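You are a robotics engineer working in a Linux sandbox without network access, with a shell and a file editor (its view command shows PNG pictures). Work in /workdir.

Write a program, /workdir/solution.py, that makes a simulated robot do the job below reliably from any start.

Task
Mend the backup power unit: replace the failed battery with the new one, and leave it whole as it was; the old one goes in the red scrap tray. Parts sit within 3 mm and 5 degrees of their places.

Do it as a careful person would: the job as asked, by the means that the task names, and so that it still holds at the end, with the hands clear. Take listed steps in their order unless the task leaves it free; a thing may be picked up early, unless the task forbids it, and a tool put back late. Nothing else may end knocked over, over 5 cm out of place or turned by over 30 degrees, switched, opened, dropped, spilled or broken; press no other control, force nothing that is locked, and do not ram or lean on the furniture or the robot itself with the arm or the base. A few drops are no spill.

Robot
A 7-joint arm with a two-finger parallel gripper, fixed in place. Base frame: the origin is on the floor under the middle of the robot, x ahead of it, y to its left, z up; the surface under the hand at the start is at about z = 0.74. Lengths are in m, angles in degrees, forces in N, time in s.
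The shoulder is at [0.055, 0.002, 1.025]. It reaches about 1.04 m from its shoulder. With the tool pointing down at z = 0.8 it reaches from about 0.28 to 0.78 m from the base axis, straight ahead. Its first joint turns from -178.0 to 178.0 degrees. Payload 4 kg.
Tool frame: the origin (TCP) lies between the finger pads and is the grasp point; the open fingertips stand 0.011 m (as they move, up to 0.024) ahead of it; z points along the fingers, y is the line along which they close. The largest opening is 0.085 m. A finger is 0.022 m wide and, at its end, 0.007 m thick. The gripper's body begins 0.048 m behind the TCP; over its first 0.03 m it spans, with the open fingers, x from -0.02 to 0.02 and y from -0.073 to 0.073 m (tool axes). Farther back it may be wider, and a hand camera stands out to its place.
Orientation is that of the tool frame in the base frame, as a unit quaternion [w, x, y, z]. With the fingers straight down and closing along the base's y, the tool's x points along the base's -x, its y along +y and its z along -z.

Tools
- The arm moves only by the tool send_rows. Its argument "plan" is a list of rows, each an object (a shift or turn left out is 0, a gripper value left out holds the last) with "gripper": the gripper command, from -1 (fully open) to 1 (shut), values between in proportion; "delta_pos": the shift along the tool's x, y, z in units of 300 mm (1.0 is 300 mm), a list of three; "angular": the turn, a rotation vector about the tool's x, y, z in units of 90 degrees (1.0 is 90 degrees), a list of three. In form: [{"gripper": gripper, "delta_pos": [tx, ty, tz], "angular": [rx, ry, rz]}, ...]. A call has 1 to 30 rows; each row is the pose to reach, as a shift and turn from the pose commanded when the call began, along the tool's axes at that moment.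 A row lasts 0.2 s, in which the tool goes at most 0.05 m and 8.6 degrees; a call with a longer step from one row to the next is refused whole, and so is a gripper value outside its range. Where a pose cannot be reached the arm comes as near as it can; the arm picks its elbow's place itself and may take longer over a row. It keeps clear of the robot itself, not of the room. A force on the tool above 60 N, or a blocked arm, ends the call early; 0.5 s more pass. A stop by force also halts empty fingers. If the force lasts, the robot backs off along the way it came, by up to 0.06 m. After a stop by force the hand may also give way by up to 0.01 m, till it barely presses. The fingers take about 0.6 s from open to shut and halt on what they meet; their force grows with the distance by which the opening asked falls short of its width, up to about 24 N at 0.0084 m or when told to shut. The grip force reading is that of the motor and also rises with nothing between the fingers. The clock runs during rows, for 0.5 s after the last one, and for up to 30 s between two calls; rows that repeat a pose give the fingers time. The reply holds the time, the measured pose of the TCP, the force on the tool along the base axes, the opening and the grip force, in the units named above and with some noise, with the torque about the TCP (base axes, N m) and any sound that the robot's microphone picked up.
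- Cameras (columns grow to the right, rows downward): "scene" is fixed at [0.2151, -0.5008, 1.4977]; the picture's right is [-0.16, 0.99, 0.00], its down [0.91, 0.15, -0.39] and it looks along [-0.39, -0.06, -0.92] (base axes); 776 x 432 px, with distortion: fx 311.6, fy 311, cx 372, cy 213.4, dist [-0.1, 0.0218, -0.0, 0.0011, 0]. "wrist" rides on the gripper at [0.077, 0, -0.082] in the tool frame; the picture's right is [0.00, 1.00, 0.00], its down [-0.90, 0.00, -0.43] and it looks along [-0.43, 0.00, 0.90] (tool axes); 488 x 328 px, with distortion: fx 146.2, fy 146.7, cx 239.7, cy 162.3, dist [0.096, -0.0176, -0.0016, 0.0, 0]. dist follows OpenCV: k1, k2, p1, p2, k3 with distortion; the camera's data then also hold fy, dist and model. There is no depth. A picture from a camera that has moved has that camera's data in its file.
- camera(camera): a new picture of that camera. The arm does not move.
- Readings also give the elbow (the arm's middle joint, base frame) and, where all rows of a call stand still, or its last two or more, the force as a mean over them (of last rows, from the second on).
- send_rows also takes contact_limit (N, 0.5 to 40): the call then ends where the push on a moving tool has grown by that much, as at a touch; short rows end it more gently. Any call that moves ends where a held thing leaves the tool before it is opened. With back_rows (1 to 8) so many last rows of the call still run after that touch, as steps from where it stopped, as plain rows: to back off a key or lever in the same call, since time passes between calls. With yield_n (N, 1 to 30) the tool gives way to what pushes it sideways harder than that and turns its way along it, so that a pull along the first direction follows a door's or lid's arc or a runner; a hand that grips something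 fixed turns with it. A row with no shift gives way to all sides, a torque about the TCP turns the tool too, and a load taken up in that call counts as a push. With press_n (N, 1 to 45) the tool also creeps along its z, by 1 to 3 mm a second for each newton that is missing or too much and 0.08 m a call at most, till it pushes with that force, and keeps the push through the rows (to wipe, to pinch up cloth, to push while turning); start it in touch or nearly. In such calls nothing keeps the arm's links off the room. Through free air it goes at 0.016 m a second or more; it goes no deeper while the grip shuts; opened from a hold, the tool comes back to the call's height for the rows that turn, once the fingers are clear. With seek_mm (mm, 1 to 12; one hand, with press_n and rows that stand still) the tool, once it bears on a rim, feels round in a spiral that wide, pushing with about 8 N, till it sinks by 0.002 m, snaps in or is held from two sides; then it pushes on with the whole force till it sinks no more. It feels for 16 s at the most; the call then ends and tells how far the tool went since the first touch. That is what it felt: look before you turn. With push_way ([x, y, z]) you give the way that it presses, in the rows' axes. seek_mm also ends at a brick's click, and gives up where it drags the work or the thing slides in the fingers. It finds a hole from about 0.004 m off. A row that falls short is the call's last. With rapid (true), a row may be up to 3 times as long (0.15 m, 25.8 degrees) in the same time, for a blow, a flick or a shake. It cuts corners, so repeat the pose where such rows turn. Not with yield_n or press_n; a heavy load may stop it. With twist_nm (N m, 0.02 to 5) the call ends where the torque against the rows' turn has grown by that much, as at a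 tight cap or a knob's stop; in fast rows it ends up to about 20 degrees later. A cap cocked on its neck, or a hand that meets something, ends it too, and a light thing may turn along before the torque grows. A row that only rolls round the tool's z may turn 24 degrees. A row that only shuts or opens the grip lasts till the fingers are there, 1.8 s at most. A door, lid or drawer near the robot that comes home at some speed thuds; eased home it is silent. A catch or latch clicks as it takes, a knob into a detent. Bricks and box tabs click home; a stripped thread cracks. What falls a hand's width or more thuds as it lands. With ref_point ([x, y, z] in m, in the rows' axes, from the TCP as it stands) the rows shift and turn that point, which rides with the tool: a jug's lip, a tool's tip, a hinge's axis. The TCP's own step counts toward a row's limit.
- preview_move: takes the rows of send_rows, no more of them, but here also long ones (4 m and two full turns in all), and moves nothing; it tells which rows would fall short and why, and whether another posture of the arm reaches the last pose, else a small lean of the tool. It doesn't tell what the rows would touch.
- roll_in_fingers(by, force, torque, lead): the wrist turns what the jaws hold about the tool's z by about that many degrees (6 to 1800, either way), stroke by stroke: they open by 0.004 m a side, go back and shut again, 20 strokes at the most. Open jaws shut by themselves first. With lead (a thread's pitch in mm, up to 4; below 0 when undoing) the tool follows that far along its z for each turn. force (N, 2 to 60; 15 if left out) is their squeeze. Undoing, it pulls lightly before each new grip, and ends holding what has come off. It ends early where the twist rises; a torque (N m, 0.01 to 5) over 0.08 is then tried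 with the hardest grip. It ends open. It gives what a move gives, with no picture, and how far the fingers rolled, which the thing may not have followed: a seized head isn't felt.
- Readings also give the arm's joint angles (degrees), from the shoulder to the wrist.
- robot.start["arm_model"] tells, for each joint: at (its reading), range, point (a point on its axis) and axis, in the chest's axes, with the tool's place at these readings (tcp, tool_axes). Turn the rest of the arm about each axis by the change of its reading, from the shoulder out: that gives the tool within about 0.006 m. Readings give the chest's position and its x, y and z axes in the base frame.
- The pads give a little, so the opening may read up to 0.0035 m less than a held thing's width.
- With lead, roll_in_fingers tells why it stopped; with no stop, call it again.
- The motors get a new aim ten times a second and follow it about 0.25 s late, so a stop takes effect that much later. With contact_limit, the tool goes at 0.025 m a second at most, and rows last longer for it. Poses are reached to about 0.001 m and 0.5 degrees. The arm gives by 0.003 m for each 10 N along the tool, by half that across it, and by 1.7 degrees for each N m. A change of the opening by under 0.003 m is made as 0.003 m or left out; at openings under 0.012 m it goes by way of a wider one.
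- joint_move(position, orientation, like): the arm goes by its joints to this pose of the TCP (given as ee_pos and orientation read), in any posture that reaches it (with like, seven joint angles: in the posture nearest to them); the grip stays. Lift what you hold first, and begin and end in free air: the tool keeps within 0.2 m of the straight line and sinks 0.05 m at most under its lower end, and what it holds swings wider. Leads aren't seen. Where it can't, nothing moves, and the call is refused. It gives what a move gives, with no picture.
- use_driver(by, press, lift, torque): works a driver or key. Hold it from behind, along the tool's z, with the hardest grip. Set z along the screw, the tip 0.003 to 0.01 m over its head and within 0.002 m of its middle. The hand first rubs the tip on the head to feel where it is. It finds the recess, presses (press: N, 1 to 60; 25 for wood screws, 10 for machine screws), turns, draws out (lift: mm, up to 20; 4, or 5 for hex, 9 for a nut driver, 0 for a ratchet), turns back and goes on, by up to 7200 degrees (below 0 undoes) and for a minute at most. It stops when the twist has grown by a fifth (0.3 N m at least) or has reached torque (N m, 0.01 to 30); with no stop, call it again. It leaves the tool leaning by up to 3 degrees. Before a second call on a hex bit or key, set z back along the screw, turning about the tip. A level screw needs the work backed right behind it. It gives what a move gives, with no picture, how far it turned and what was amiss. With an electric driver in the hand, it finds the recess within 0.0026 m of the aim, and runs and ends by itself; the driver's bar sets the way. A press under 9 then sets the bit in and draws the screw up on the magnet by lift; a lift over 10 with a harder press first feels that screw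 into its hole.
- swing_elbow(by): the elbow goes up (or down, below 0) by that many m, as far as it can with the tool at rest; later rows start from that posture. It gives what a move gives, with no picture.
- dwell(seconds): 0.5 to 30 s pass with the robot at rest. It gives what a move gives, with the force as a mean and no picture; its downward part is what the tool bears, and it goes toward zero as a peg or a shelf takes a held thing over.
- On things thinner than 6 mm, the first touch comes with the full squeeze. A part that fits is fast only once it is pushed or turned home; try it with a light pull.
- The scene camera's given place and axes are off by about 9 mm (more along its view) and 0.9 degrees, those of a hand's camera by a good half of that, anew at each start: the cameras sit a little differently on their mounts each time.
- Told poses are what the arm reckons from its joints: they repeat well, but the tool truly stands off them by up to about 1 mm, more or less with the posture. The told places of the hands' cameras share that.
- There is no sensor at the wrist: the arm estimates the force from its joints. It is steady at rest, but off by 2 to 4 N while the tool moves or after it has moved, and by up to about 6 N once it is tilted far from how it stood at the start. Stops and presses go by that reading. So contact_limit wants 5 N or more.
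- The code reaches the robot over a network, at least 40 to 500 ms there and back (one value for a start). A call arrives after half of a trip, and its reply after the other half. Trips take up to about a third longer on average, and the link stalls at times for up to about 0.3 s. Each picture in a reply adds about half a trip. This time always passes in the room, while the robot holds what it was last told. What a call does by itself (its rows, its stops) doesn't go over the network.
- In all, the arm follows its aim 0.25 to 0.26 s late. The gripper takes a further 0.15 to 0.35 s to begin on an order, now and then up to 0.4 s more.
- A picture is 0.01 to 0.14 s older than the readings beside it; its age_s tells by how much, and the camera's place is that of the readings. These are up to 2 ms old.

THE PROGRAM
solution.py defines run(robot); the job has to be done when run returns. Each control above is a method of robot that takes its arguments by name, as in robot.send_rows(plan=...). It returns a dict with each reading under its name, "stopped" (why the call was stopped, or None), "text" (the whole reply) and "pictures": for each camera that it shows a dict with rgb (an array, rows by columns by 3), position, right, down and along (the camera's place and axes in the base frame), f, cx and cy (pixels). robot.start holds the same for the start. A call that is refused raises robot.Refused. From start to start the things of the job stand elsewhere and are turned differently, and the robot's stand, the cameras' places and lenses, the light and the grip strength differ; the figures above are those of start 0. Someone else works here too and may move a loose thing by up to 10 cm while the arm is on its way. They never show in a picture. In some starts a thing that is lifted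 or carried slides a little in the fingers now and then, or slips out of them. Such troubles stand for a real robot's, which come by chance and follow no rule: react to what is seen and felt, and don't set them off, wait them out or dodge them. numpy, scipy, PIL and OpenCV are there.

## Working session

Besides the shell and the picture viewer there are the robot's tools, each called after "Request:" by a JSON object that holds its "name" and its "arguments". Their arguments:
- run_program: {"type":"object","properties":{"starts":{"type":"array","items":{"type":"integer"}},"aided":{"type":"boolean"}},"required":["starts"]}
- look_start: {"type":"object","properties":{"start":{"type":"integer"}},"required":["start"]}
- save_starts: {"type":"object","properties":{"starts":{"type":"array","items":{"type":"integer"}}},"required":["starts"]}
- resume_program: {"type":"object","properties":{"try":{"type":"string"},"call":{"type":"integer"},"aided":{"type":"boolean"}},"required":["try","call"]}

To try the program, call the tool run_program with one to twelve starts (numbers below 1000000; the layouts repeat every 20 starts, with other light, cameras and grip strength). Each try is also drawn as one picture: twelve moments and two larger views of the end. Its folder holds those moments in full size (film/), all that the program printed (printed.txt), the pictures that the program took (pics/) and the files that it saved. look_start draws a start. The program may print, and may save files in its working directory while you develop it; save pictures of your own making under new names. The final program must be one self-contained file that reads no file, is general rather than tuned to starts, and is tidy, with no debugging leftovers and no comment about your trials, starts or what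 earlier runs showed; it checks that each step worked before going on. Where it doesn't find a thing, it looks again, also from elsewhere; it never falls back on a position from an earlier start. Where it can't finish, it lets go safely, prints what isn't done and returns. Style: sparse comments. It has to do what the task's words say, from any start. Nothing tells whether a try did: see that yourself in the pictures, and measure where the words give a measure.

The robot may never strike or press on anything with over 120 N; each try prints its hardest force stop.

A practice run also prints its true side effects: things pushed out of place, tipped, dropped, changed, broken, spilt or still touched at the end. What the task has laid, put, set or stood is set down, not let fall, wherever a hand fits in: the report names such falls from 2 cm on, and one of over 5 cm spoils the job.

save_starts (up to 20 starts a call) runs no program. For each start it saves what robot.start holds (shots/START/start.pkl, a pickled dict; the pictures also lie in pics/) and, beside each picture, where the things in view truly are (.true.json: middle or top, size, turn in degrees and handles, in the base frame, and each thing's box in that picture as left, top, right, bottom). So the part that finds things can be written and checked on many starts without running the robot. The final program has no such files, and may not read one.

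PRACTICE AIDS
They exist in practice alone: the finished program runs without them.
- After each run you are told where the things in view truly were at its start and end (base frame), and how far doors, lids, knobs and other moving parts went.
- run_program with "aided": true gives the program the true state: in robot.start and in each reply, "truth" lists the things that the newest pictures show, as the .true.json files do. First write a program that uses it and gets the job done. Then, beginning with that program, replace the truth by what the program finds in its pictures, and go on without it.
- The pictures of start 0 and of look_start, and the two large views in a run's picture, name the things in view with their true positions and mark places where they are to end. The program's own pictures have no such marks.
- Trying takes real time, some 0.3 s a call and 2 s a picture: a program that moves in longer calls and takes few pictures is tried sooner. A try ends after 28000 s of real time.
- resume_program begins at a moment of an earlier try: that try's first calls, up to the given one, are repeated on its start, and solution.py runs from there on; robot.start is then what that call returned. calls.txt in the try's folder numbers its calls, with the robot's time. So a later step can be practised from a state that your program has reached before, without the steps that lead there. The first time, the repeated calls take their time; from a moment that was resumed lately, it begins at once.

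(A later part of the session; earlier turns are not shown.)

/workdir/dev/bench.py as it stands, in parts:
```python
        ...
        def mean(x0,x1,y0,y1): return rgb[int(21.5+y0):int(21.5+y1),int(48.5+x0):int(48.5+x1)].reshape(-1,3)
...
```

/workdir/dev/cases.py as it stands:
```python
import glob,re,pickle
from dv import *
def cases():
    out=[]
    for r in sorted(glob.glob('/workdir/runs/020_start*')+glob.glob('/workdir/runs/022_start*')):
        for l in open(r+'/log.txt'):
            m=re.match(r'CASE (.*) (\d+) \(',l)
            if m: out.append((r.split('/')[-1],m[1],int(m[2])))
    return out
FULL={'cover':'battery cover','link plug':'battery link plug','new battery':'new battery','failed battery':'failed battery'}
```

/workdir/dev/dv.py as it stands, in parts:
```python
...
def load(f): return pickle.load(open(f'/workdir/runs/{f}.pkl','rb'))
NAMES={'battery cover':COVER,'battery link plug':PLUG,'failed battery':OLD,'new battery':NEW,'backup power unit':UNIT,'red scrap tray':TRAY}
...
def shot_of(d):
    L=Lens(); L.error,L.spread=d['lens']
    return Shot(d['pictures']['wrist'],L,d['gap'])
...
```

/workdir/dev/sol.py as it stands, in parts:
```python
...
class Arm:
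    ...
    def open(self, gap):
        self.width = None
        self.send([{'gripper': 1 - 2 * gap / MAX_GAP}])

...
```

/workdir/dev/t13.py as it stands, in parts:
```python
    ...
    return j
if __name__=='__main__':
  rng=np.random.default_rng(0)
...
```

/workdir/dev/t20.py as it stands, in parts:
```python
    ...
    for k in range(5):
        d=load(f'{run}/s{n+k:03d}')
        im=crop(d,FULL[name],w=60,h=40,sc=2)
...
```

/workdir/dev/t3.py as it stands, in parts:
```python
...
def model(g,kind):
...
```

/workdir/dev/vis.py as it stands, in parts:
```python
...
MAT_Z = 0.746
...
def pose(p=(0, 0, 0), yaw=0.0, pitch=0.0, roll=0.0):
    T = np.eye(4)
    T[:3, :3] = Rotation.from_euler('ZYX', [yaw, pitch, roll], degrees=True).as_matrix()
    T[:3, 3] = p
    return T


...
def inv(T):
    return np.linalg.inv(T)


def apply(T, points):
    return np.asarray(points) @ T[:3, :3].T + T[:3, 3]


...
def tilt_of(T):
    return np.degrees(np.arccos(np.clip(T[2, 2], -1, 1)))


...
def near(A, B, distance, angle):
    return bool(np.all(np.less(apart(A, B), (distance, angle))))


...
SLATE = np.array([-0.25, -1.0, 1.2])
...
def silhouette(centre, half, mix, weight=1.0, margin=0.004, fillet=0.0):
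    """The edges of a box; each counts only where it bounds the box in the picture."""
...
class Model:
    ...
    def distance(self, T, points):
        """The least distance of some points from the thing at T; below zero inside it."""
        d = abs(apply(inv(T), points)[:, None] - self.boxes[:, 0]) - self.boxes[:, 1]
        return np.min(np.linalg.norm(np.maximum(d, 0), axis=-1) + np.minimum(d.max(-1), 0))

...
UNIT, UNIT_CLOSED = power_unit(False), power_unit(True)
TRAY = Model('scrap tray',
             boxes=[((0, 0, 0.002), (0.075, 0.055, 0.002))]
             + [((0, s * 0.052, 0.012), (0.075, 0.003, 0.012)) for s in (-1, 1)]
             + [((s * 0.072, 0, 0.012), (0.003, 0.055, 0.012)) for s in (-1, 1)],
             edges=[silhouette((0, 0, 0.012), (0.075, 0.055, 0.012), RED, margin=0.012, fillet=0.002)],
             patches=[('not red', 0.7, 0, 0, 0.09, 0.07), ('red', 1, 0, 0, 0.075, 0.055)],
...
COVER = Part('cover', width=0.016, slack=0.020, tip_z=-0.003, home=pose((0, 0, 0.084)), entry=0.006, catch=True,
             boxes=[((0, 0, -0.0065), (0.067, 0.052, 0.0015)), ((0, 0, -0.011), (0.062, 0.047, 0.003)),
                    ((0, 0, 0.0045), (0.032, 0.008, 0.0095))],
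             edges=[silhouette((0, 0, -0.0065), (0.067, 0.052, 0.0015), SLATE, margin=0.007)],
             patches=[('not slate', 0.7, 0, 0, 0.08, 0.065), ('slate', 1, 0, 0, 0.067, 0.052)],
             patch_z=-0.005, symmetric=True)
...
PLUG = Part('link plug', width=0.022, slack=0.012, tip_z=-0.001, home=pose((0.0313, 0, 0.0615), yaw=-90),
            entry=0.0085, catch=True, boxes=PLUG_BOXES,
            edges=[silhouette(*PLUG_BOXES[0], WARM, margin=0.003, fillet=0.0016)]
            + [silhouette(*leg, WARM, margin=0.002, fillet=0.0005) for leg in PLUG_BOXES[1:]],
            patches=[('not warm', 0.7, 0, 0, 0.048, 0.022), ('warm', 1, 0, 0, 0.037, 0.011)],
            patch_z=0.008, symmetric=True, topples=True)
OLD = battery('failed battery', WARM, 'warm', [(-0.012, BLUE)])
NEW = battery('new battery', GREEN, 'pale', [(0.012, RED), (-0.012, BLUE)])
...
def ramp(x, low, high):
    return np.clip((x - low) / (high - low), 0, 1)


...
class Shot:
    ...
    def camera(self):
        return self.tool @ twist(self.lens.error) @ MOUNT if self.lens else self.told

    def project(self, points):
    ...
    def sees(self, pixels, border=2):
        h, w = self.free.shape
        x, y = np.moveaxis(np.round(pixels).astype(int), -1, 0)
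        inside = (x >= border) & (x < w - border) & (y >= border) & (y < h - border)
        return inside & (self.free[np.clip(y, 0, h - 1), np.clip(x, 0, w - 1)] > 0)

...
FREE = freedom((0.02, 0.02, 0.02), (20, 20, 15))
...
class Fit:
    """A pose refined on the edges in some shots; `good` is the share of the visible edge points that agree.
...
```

```bash
cd /workdir/dev; cat > hunt0.py <<'E'
from cases import *
import vis
_cm=vis.colour_map
def cmap(rgb,name):
    if name=='yellow':
        r,g,b=np.moveaxis(np.log(rgb+10),-1,0)
        return _cm(rgb,'warm')*(0.5+0.5*ramp(r-g,0.26,0.19))
    if name=='case':
        r,g,b=np.moveaxis(np.log(rgb+10),-1,0); light=rgb.mean(-1)
        return np.maximum(ramp(np.hypot(r-g,b-g),0.22,0.14)*ramp(light,180,140),ramp(light,70,50))
    return _cm(rgb,name)
def skin(model,paint,n=140):
    boxes=model.boxes
    area=sum(8*(h[0]*h[1]+h[1]*h[2]+h[0]*h[2]) for _,h in boxes); step=np.sqrt(area/n); rows=[]
    for c,h in boxes:
        for k,s in itertools.product(range(3),(-1,1)):
            counts=np.ceil(2*h/step).astype(int); counts[k]=1
            P=np.array(list(itertools.product(*[(np.arange(m)+0.5)/m*2-1 for m in counts]))); P[:,k]=s
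            for p in c+P*h:
                nrm=np.eye(3)[k]*s
                if model.distance(np.eye(4),[p+1e-4*nrm])>0:
                    col=max(i for i,(_,*b) in enumerate(paint) if not b or np.all(abs(p-b[0])<=b[1]))
                    rows.append(np.r_[p,nrm*4*h.prod()/h[k]/len(P),col])
    model.skin=np.array(rows,np.float32); model.colours=[p[0] for p in paint]
def bat(l): return [('case',),(l,(-0.015,0,0.026),(0.029,0.016,0.001)),(l,(0,0.0215,-0.002),(0.042,0.001,0.017)),('pink',(0.032,0.012,0.026),(0.007,0.007,0.001)),('blue',(0.032,-0.012,0.026),(0.007,0.007,0.001))]
skin(PLUG,[('yellow',)]); skin(COVER,[('slate',)]); skin(NEW,bat('green'),220); skin(OLD,bat('warm'),220)
def reach(model,eye,points):
    rays=(points-eye)[:,None]+1e-9
    a,b=((model.boxes[:,0]+s*model.boxes[:,1]-eye)/rays for s in (-1,1))
    enter=np.minimum(a,b).max(-1)
    return np.where((enter>0)&(enter<np.maximum(a,b).min(-1)),enter,np.inf).min(1)
def with_depth(shot,things):
    shot=copy.copy(shot); h,w=shot.free.shape; cam=shot.camera
    px=np.mgrid[1:w:3,1:h:3].T.astype(np.float32)
    xy=cv2.undistortPoints((px.reshape(-1,1,2)-shot.c)/shot.f,np.eye(3),np.array(shot.dist,float))[:,0]
    rays=np.c_[xy,np.ones(len(xy))]; rays/=np.linalg.norm(rays,axis=1,keepdims=True)
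    d=np.full(len(rays),9.0)
    for m,T in things.items():
        C=inv(T)@cam; d=np.minimum(d,reach(m,C[:3,3],apply(C,rays)))
    shot.depth=cv2.resize(d.reshape(px.shape[:2]).astype(np.float32),(w,h),interpolation=cv2.INTER_NEAREST)
    return shot
def shows(shot,points):
    px=shot.project(points); h,w=shot.free.shape
    x,y=np.clip(np.round(px[...,0]).astype(int),0,w-1),np.clip(np.round(px[...,1]).astype(int),0,h-1)
    return shot.sees(px)&(np.linalg.norm(points-shot.camera[:3,3],axis=-1)<shot.depth[y,x]+0.004),x,y
def hunt(shots,part,centre,half,rng,N=4000,K=48,M=16,rounds=(0.012,0.009,0.007,0.005,0.004,0.003,0.002,0.002)):
    maps=[]
    for shot in shots:
        p=np.stack([cmap(shot.rgb,c) for c in part.colours],-1).astype(np.float32)
        free=shot.free[...,None].astype(np.float32)
        usual=cv2.blur(p*free,(121,121)).reshape(p.shape)/(cv2.blur(free,(121,121))[...,None]+1e-3)
        maps.append(p*(1-usual)-0.6*(1-p))
    def score(R,t):
        pts=part.skin[:,:3]@R.transpose(0,2,1)+t[:,None]; nrm=part.skin[:,3:6]@R.transpose(0,2,1); tot=0
        for shot,m in zip(shots,maps):
            ray=shot.camera[:3,3]-pts; ok,x,y=shows(shot,pts)
            area=np.maximum(np.sum(ray*nrm,-1),0)/np.linalg.norm(ray,axis=-1)**3
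            tot=tot+np.sum(area*ok*m[y,x,part.skin[:,6].astype(int)],1)
        return tot*146**2-2e4*np.maximum(MAT_Z-0.003-pts[...,2].min(1),0)
    g=np.mgrid[-half:half:0.008,-half:half:0.008,0.008:0.13:0.008].reshape(3,-1).T+(centre[0],centre[1],MAT_Z)
    v=0
    for shot,m in zip(shots,maps):
        ok,x,y=shows(shot,g); v=v+ok*cv2.blur(m[...,0],(7,7))[y,x]
    top=np.argsort(-v)[:300]
    t=g[rng.choice(top,N)]+rng.normal(0,0.004,(N,3)); R=Rotation.random(N,random_state=rng).as_matrix()
    s=score(R,t); k=np.argsort(-s)[:K]; R,t,s=R[k],t[k],s[k]
    for sig in rounds:
        R2=Rotation.from_rotvec(rng.normal(0,sig*20,(K*M,3))).as_matrix()@np.repeat(R,M,0); t2=np.repeat(t,M,0)+rng.normal(0,sig*0.6,(K*M,3))
        s2=score(R2,t2).reshape(K,M); j=np.arange(K)*M+s2.argmax(1); up=s2.max(1)>s
        R[up],t[up],s[up]=R2[j[up]],t2[j[up]],s2.max(1)[up]
    out=[]
    for k in np.argsort(-s):
        T=np.eye(4); T[:3,:3]=R[k]; T[:3,3]=t[k]; out.append((s[k],T))
    return out,lambda T:score(T[None,:3,:3],T[None,:3,3])[0]
def case(run,name,n,views=(0,2,4)):
    part=NAMES[FULL[name]]; ds=[load(f'{run}/s{n+k:03d}') for k in views]
    at={m:ds[0]['at'][m.name] for m in (UNIT,TRAY,COVER,PLUG,OLD,NEW) if m.name in ds[0]['at']}
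    t=[t for d in ds for t in d['truth'] if t['name']==FULL[name] and 'centre' in t][0]
    shots=[with_depth(shot_of(d),{m:T for m,T in at.items() if m is not part}) for d in ds]
    return part,shots,at,t
if __name__=='__main__':
    rng=np.random.default_rng(0)
    for c in cases():
        t0=time.time(); part,shots,at,t=case(*c); t1=time.time()
        out,sc=hunt(shots,part,at[part][:3,3],0.2,rng)
        print(c,'%.1f %.1fs'%(t1-t0,time.time()-t1),'T%3d'%t['tilt'],' | '.join('%4.0f d%2.0f t%3.0f'%(s,np.linalg.norm(T[:3,3]-t['centre'])*1000,tilt_of(T)) for s,T in out[:4]))
E
python hunt0.py
```

```text
('020_start0', 'cover', 7) 0.2 0.8s T 69 7043 d 3 t 72 | 6990 d 2 t 72 | 6984 d 1 t 71 | 6970 d 6 t 67
('020_start0', 'link plug', 14) 0.2 1.2s T  1 2235 d 8 t 17 | 2221 d12 t162 | 2221 d11 t162 | 2216 d16 t171
('020_start0', 'new battery', 21) 0.2 1.8s T 90 2940 d141 t136 | 2863 d139 t141 | 2828 d136 t126 | 2827 d141 t133
('020_start10', 'cover', 7) 0.2 0.7s T 53 8803 d11 t 52 | 8775 d 8 t 52 | 8628 d 1 t 53 | 8614 d 5 t 51
('020_start10', 'link plug', 14) 0.2 1.3s T 90 1868 d11 t153 | 1865 d 7 t133 | 1852 d 5 t124 | 1848 d12 t153
('020_start11', 'link plug', 14) 0.2 1.3s T 16 2772 d10 t163 | 2770 d 3 t 24 | 2745 d 9 t159 | 2733 d 7 t160
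('020_start11', 'new battery', 21) 0.2 1.7s T 90 2780 d 3 t 90 | 2766 d 2 t 91 | 2697 d 6 t 95 | 2681 d 5 t 96
('020_start12', 'link plug', 14) 0.2 1.5s T 16 2050 d14 t177 | 2040 d16 t166 | 2034 d 9 t 18 | 2019 d13 t167
('020_start13', 'cover', 7) 0.2 0.8s T 63 7356 d 2 t 64 | 7134 d 0 t 64 | 7125 d 3 t 65 | 7067 d 5 t 65
('020_start13', 'link plug', 14) 0.2 1.4s T 90 1927 d10 t161 | 1913 d 9 t156 | 1891 d 8 t163 | 1884 d10 t146
('020_start13', 'new battery', 21) 0.2 1.6s T180 2548 d 2 t176 | 2515 d 4 t174 | 2505 d 5 t174 | 2474 d 3 t179
('020_start15', 'cover', 7) 0.2 0.7s T 67 7730 d 3 t 66 | 7531 d 1 t 66 | 7452 d 4 t 67 | 7440 d 1 t 69
('020_start15', 'link plug', 14) 0.2 1.4s T  0 2454 d 8 t145 | 2434 d 6 t147 | 2430 d 5 t  7 | 2425 d 7 t 39
('020_start2', 'cover', 7) 0.2 0.8s T 44 8821 d 5 t 38 | 8761 d 5 t 45 | 8730 d 4 t 42 | 8712 d 3 t 43
('020_start2', 'link plug', 14) 0.2 1.2s T 90 1856 d10 t177 | 1855 d 8 t170 | 1854 d 9 t175 | 1843 d 6 t132
('020_start3', 'link plug', 12) 0.2 1.3s T179 2353 d 3 t171 | 2335 d 5 t151 | 2318 d 2 t 51 | 2317 d 5 t176
('020_start3', 'new battery', 19) 0.2 1.9s T 90 2259 d249 t116 | 2146 d247 t106 | 2133 d245 t107 | 2128 d244 t 97
('020_start5', 'link plug', 12) 0.2 1.5s T 86 2346 d 5 t168 | 2306 d 7 t167 | 2286 d 7 t166 | 2281 d 5 t172
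('020_start5', 'new battery', 19) 0.2 1.7s T180 2831 d 5 t168 | 2764 d 7 t163 | 2667 d10 t162 | 2611 d10 t159
('020_start6', 'link plug', 14) 0.2 1.1s T  0 2388 d 7 t 17 | 2372 d11 t166 | 2365 d10 t160 | 2362 d10 t167
('020_start6', 'new battery', 21) 0.2 1.8s T 90 2560 d33 t 78 | 2519 d34 t161 | 2478 d33 t147 | 2473 d34 t163
('020_start7', 'link plug', 12) 0.2 1.2s T 90 2086 d 7 t165 | 2065 d 7 t179 | 2034 d 7 t173 | 2017 d 4 t 10
('020_start7', 'new battery', 19) 0.2 1.6s T180 3001 d 2 t179 | 2931 d 2 t176 | 2922 d 2 t180 | 2883 d 4 t170
('020_start9', 'cover', 9) 0.2 0.7s T 55 8029 d 6 t 54 | 7855 d 4 t 54 | 7765 d 8 t 44 | 7646 d 3 t 49
('020_start9', 'link plug', 16) 0.2 1.2s T  0 2060 d13 t162 | 2051 d12 t165 | 2051 d10 t157 | 2040 d11 t165
('020_start9', 'new battery', 23) 0.2 1.9s T 90 2308 d 1 t 90 | 2300 d 3 t 91 | 2176 d 3 t 90 | 2035 d 7 t 92
```

```bash
cd /workdir/dev; python - <<'E'
import re
s=open('hunt0.py').read()
s=s.replace("boxes=model.boxes\n    area","boxes=model.boxes[:1]\n    area").replace("if model.distance(np.eye(4),[p+1e-4*nrm])>0:","if 1:")
s=s.replace("maps.append(p*(1-usual)-0.6*(1-p))","""gain=1-usual
        if part.colours[0]=='case': gain[...,0]*=np.where(shot.depth<1,0.3,1)
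        maps.append(p*gain-0.6*(1-p))""")
s=s[:s.index("if __name__")]
s+='''
CASE_MIX=np.array([0.3,-1.1,0.3])
for b in (OLD,NEW):
    b.edges=np.vstack([b.edges,silhouette((0,0,0),(0.0485,0.0215,0.026),CASE_MIX,weight=0.6,margin=0.006)])
COVER.edges=np.vstack([COVER.edges,silhouette(*COVER.boxes[2],SLATE)])
import inspect,textwrap
src=inspect.getsource(vis.Edges).replace("seen = shot.sees(at, 5) &","seen = shot.sees(at, 5) & shows(shot, apply(T, points))[0] &")
vis.shows=shows; exec(src,vis.__dict__)
def study(shots,part,centre,rng):
    out,sc=hunt(shots,part,centre,0.2,rng)
    seeds=[]
    for s,T in out:
        c=apply(T,part.boxes[0,0])
        if len(seeds)<2 and s>0.6*out[0][0] and not any(np.linalg.norm(c-apply(U,part.boxes[0,0]))<0.015 and abs(T[:3,0]@U[:3,0])>0.95 for U in seeds): seeds.append(T)
    fits=[]
    mid=pose(part.boxes[0,0])
    for T in seeds:
        for roll,yaw in itertools.product(range(0,360,45 if part is PLUG else 90),(0,) if part.symmetric else (0,180)):
            U=T@mid@pose(yaw=yaw,roll=roll)@inv(mid)
            if sc(U)>0.4*out[0][0]:
                f=Fit(shots,part,U,FREE); f.colour=sc(f.pose)/out[0][0]; fits.append(f)
    return sorted(fits,key=lambda f:-(f.good+f.colour))
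if __name__=='__main__':
    rng=np.random.default_rng(0)
    for c in cases():
        t0=time.time(); part,shots,at,t=case(*c); t1=time.time()
        fits=study(shots,part,at[part][:3,3],rng)
        f=fits[0]; rest=[g for g in fits if not near(g.pose,f.pose,0.005,15)]
        print(c[0][9:].ljust(2),c[1][:5],'%.1fs'%(time.time()-t1),'T%3d'%t['tilt'],' | '.join('c%.2f g%.2f h%3d d%4.1f t%3.0f'%(f.colour,f.good,f.hits,np.linalg.norm(f.pose[:3,3]-t['centre'])*1000,tilt_of(f.pose)) for f in [f]+rest[:2]))
'''
open('hunt0.py','w').write(s)
E
python hunt0.py | sort -k2,2
```

```text
0  cover 1.4s T 69 c0.98 g0.73 h 58 d 0.9 t 69 | c0.98 g0.73 h 58 d 0.8 t 69 | c0.98 g0.56 h 33 d12.8 t111
2  cover 1.5s T 44 c0.98 g0.98 h137 d 1.8 t 43 | c0.98 g0.98 h137 d 1.8 t 43 | c0.97 g0.95 h127 d14.0 t136
9  cover 1.6s T 55 c0.97 g0.93 h144 d 1.1 t 55 | c0.97 g0.90 h119 d13.8 t125 | c0.98 g0.71 h103 d13.8 t128
0  link  1.7s T  1 c0.93 g0.84 h 59 d 0.9 t  3 | c0.94 g0.68 h 53 d 8.9 t176 | c0.93 g0.64 h 76 d 4.5 t 49
2  link  2.2s T 90 c0.86 g0.87 h 85 d 0.8 t 91 | c0.86 g0.87 h 85 d 0.8 t 91 | c0.86 g0.86 h 80 d 0.9 t 92
3  link  2.1s T179 c0.95 g0.86 h 70 d 1.5 t178 | c0.95 g0.86 h 70 d 1.5 t178 | c0.94 g0.83 h 70 d 1.6 t175
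5  link  2.1s T 86 c0.89 g0.94 h 90 d 0.8 t 87 | c0.94 g0.72 h 70 d 3.4 t163 | c0.95 g0.68 h 68 d 3.6 t164
6  link  2.0s T  0 c0.91 g0.89 h 70 d 1.8 t  4 | c0.91 g0.88 h 70 d 1.8 t  4 | c0.89 g0.85 h 61 d 2.2 t  8
7  link  2.0s T 90 c0.84 g0.88 h 86 d 0.6 t 92 | c0.95 g0.71 h 56 d 1.7 t  9 | c0.95 g0.67 h 48 d 1.8 t 11
9  link  1.9s T  0 c0.94 g0.81 h 52 d 1.1 t  1 | c0.93 g0.80 h 51 d 0.9 t  1 | c0.92 g0.80 h 51 d 2.4 t 11
0  new b 2.8s T 90 c1.00 g0.94 h 42 d 0.7 t 90 | c0.78 g0.94 h 42 d 0.7 t 90 | c0.78 g0.93 h 39 d 0.8 t 90
3  new b 2.3s T 90 c1.33 g0.95 h 54 d 1.9 t 90 | c1.23 g0.78 h 54 d 1.9 t 90 | c1.23 g0.78 h 54 d 1.9 t 90
5  new b 2.2s T180 c1.01 g0.91 h 46 d 2.0 t180 | c0.89 g0.91 h 46 d 2.0 t180 | c0.89 g0.91 h 46 d 2.0 t180
6  new b 2.6s T 90 c1.01 g0.79 h 32 d 1.4 t 90 | c0.71 g0.79 h 32 d 1.4 t 90 | c0.90 g0.60 h 32 d 1.4 t 90
7  new b 2.3s T180 c0.96 g1.00 h 48 d 1.9 t180 | c0.85 g1.00 h 48 d 1.9 t180 | c0.85 g1.00 h 48 d 1.9 t180
9  new b 2.6s T 90 c0.98 g0.93 h 39 d 1.4 t 90 | c0.75 g0.93 h 39 d 1.4 t 90 | c0.75 g0.93 h 39 d 1.4 t 90
10 cover 1.3s T 53 c0.97 g0.92 h134 d 1.5 t 53 | c0.97 g0.92 h134 d 1.5 t 53 | c0.97 g0.84 h120 d13.1 t127
13 cover 1.4s T 63 c0.97 g0.78 h 58 d 2.5 t 63 | c0.97 g0.78 h 58 d 2.5 t 63 | c0.96 g0.72 h 44 d15.7 t117
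15 cover 1.5s T 67 c0.94 g0.77 h 62 d 0.9 t 67 | c0.94 g0.77 h 62 d 0.9 t 67 | c0.94 g0.61 h 35 d13.0 t113
10 link  2.0s T 90 c0.87 g0.88 h 92 d 1.6 t 92 | c0.87 g0.88 h 86 d 1.5 t 94 | c0.87 g0.88 h 91 d 1.6 t 92
11 link  2.3s T 16 c0.94 g0.88 h 64 d 0.2 t 16 | c0.94 g0.87 h 64 d 0.2 t 16 | c0.94 g0.87 h 64 d 0.3 t 17
12 link  1.9s T 16 c0.96 g0.91 h 58 d 1.8 t 13 | c0.91 g0.85 h 62 d 6.3 t163 | c0.91 g0.79 h 55 d 6.6 t173
13 link  2.1s T 90 c0.93 g0.70 h 46 d 4.0 t 14 | c0.81 g0.79 h 71 d 2.8 t 93 | c0.81 g0.79 h 71 d 2.8 t 93
15 link  2.2s T  0 c0.96 g0.85 h 60 d 2.2 t 10 | c0.96 g0.84 h 60 d 2.1 t 10 | c0.96 g0.79 h 55 d 1.0 t  1
11 new b 2.7s T 90 c0.99 g0.87 h 35 d 0.9 t 90 | c0.89 g0.87 h 35 d 0.9 t 90 | c0.79 g0.87 h 35 d 0.9 t 90
13 new b 2.1s T180 c0.96 g0.91 h 42 d 1.5 t179 | c0.83 g0.91 h 42 d 1.5 t179 | c0.87 g0.63 h 32 d 7.7 t 99
```

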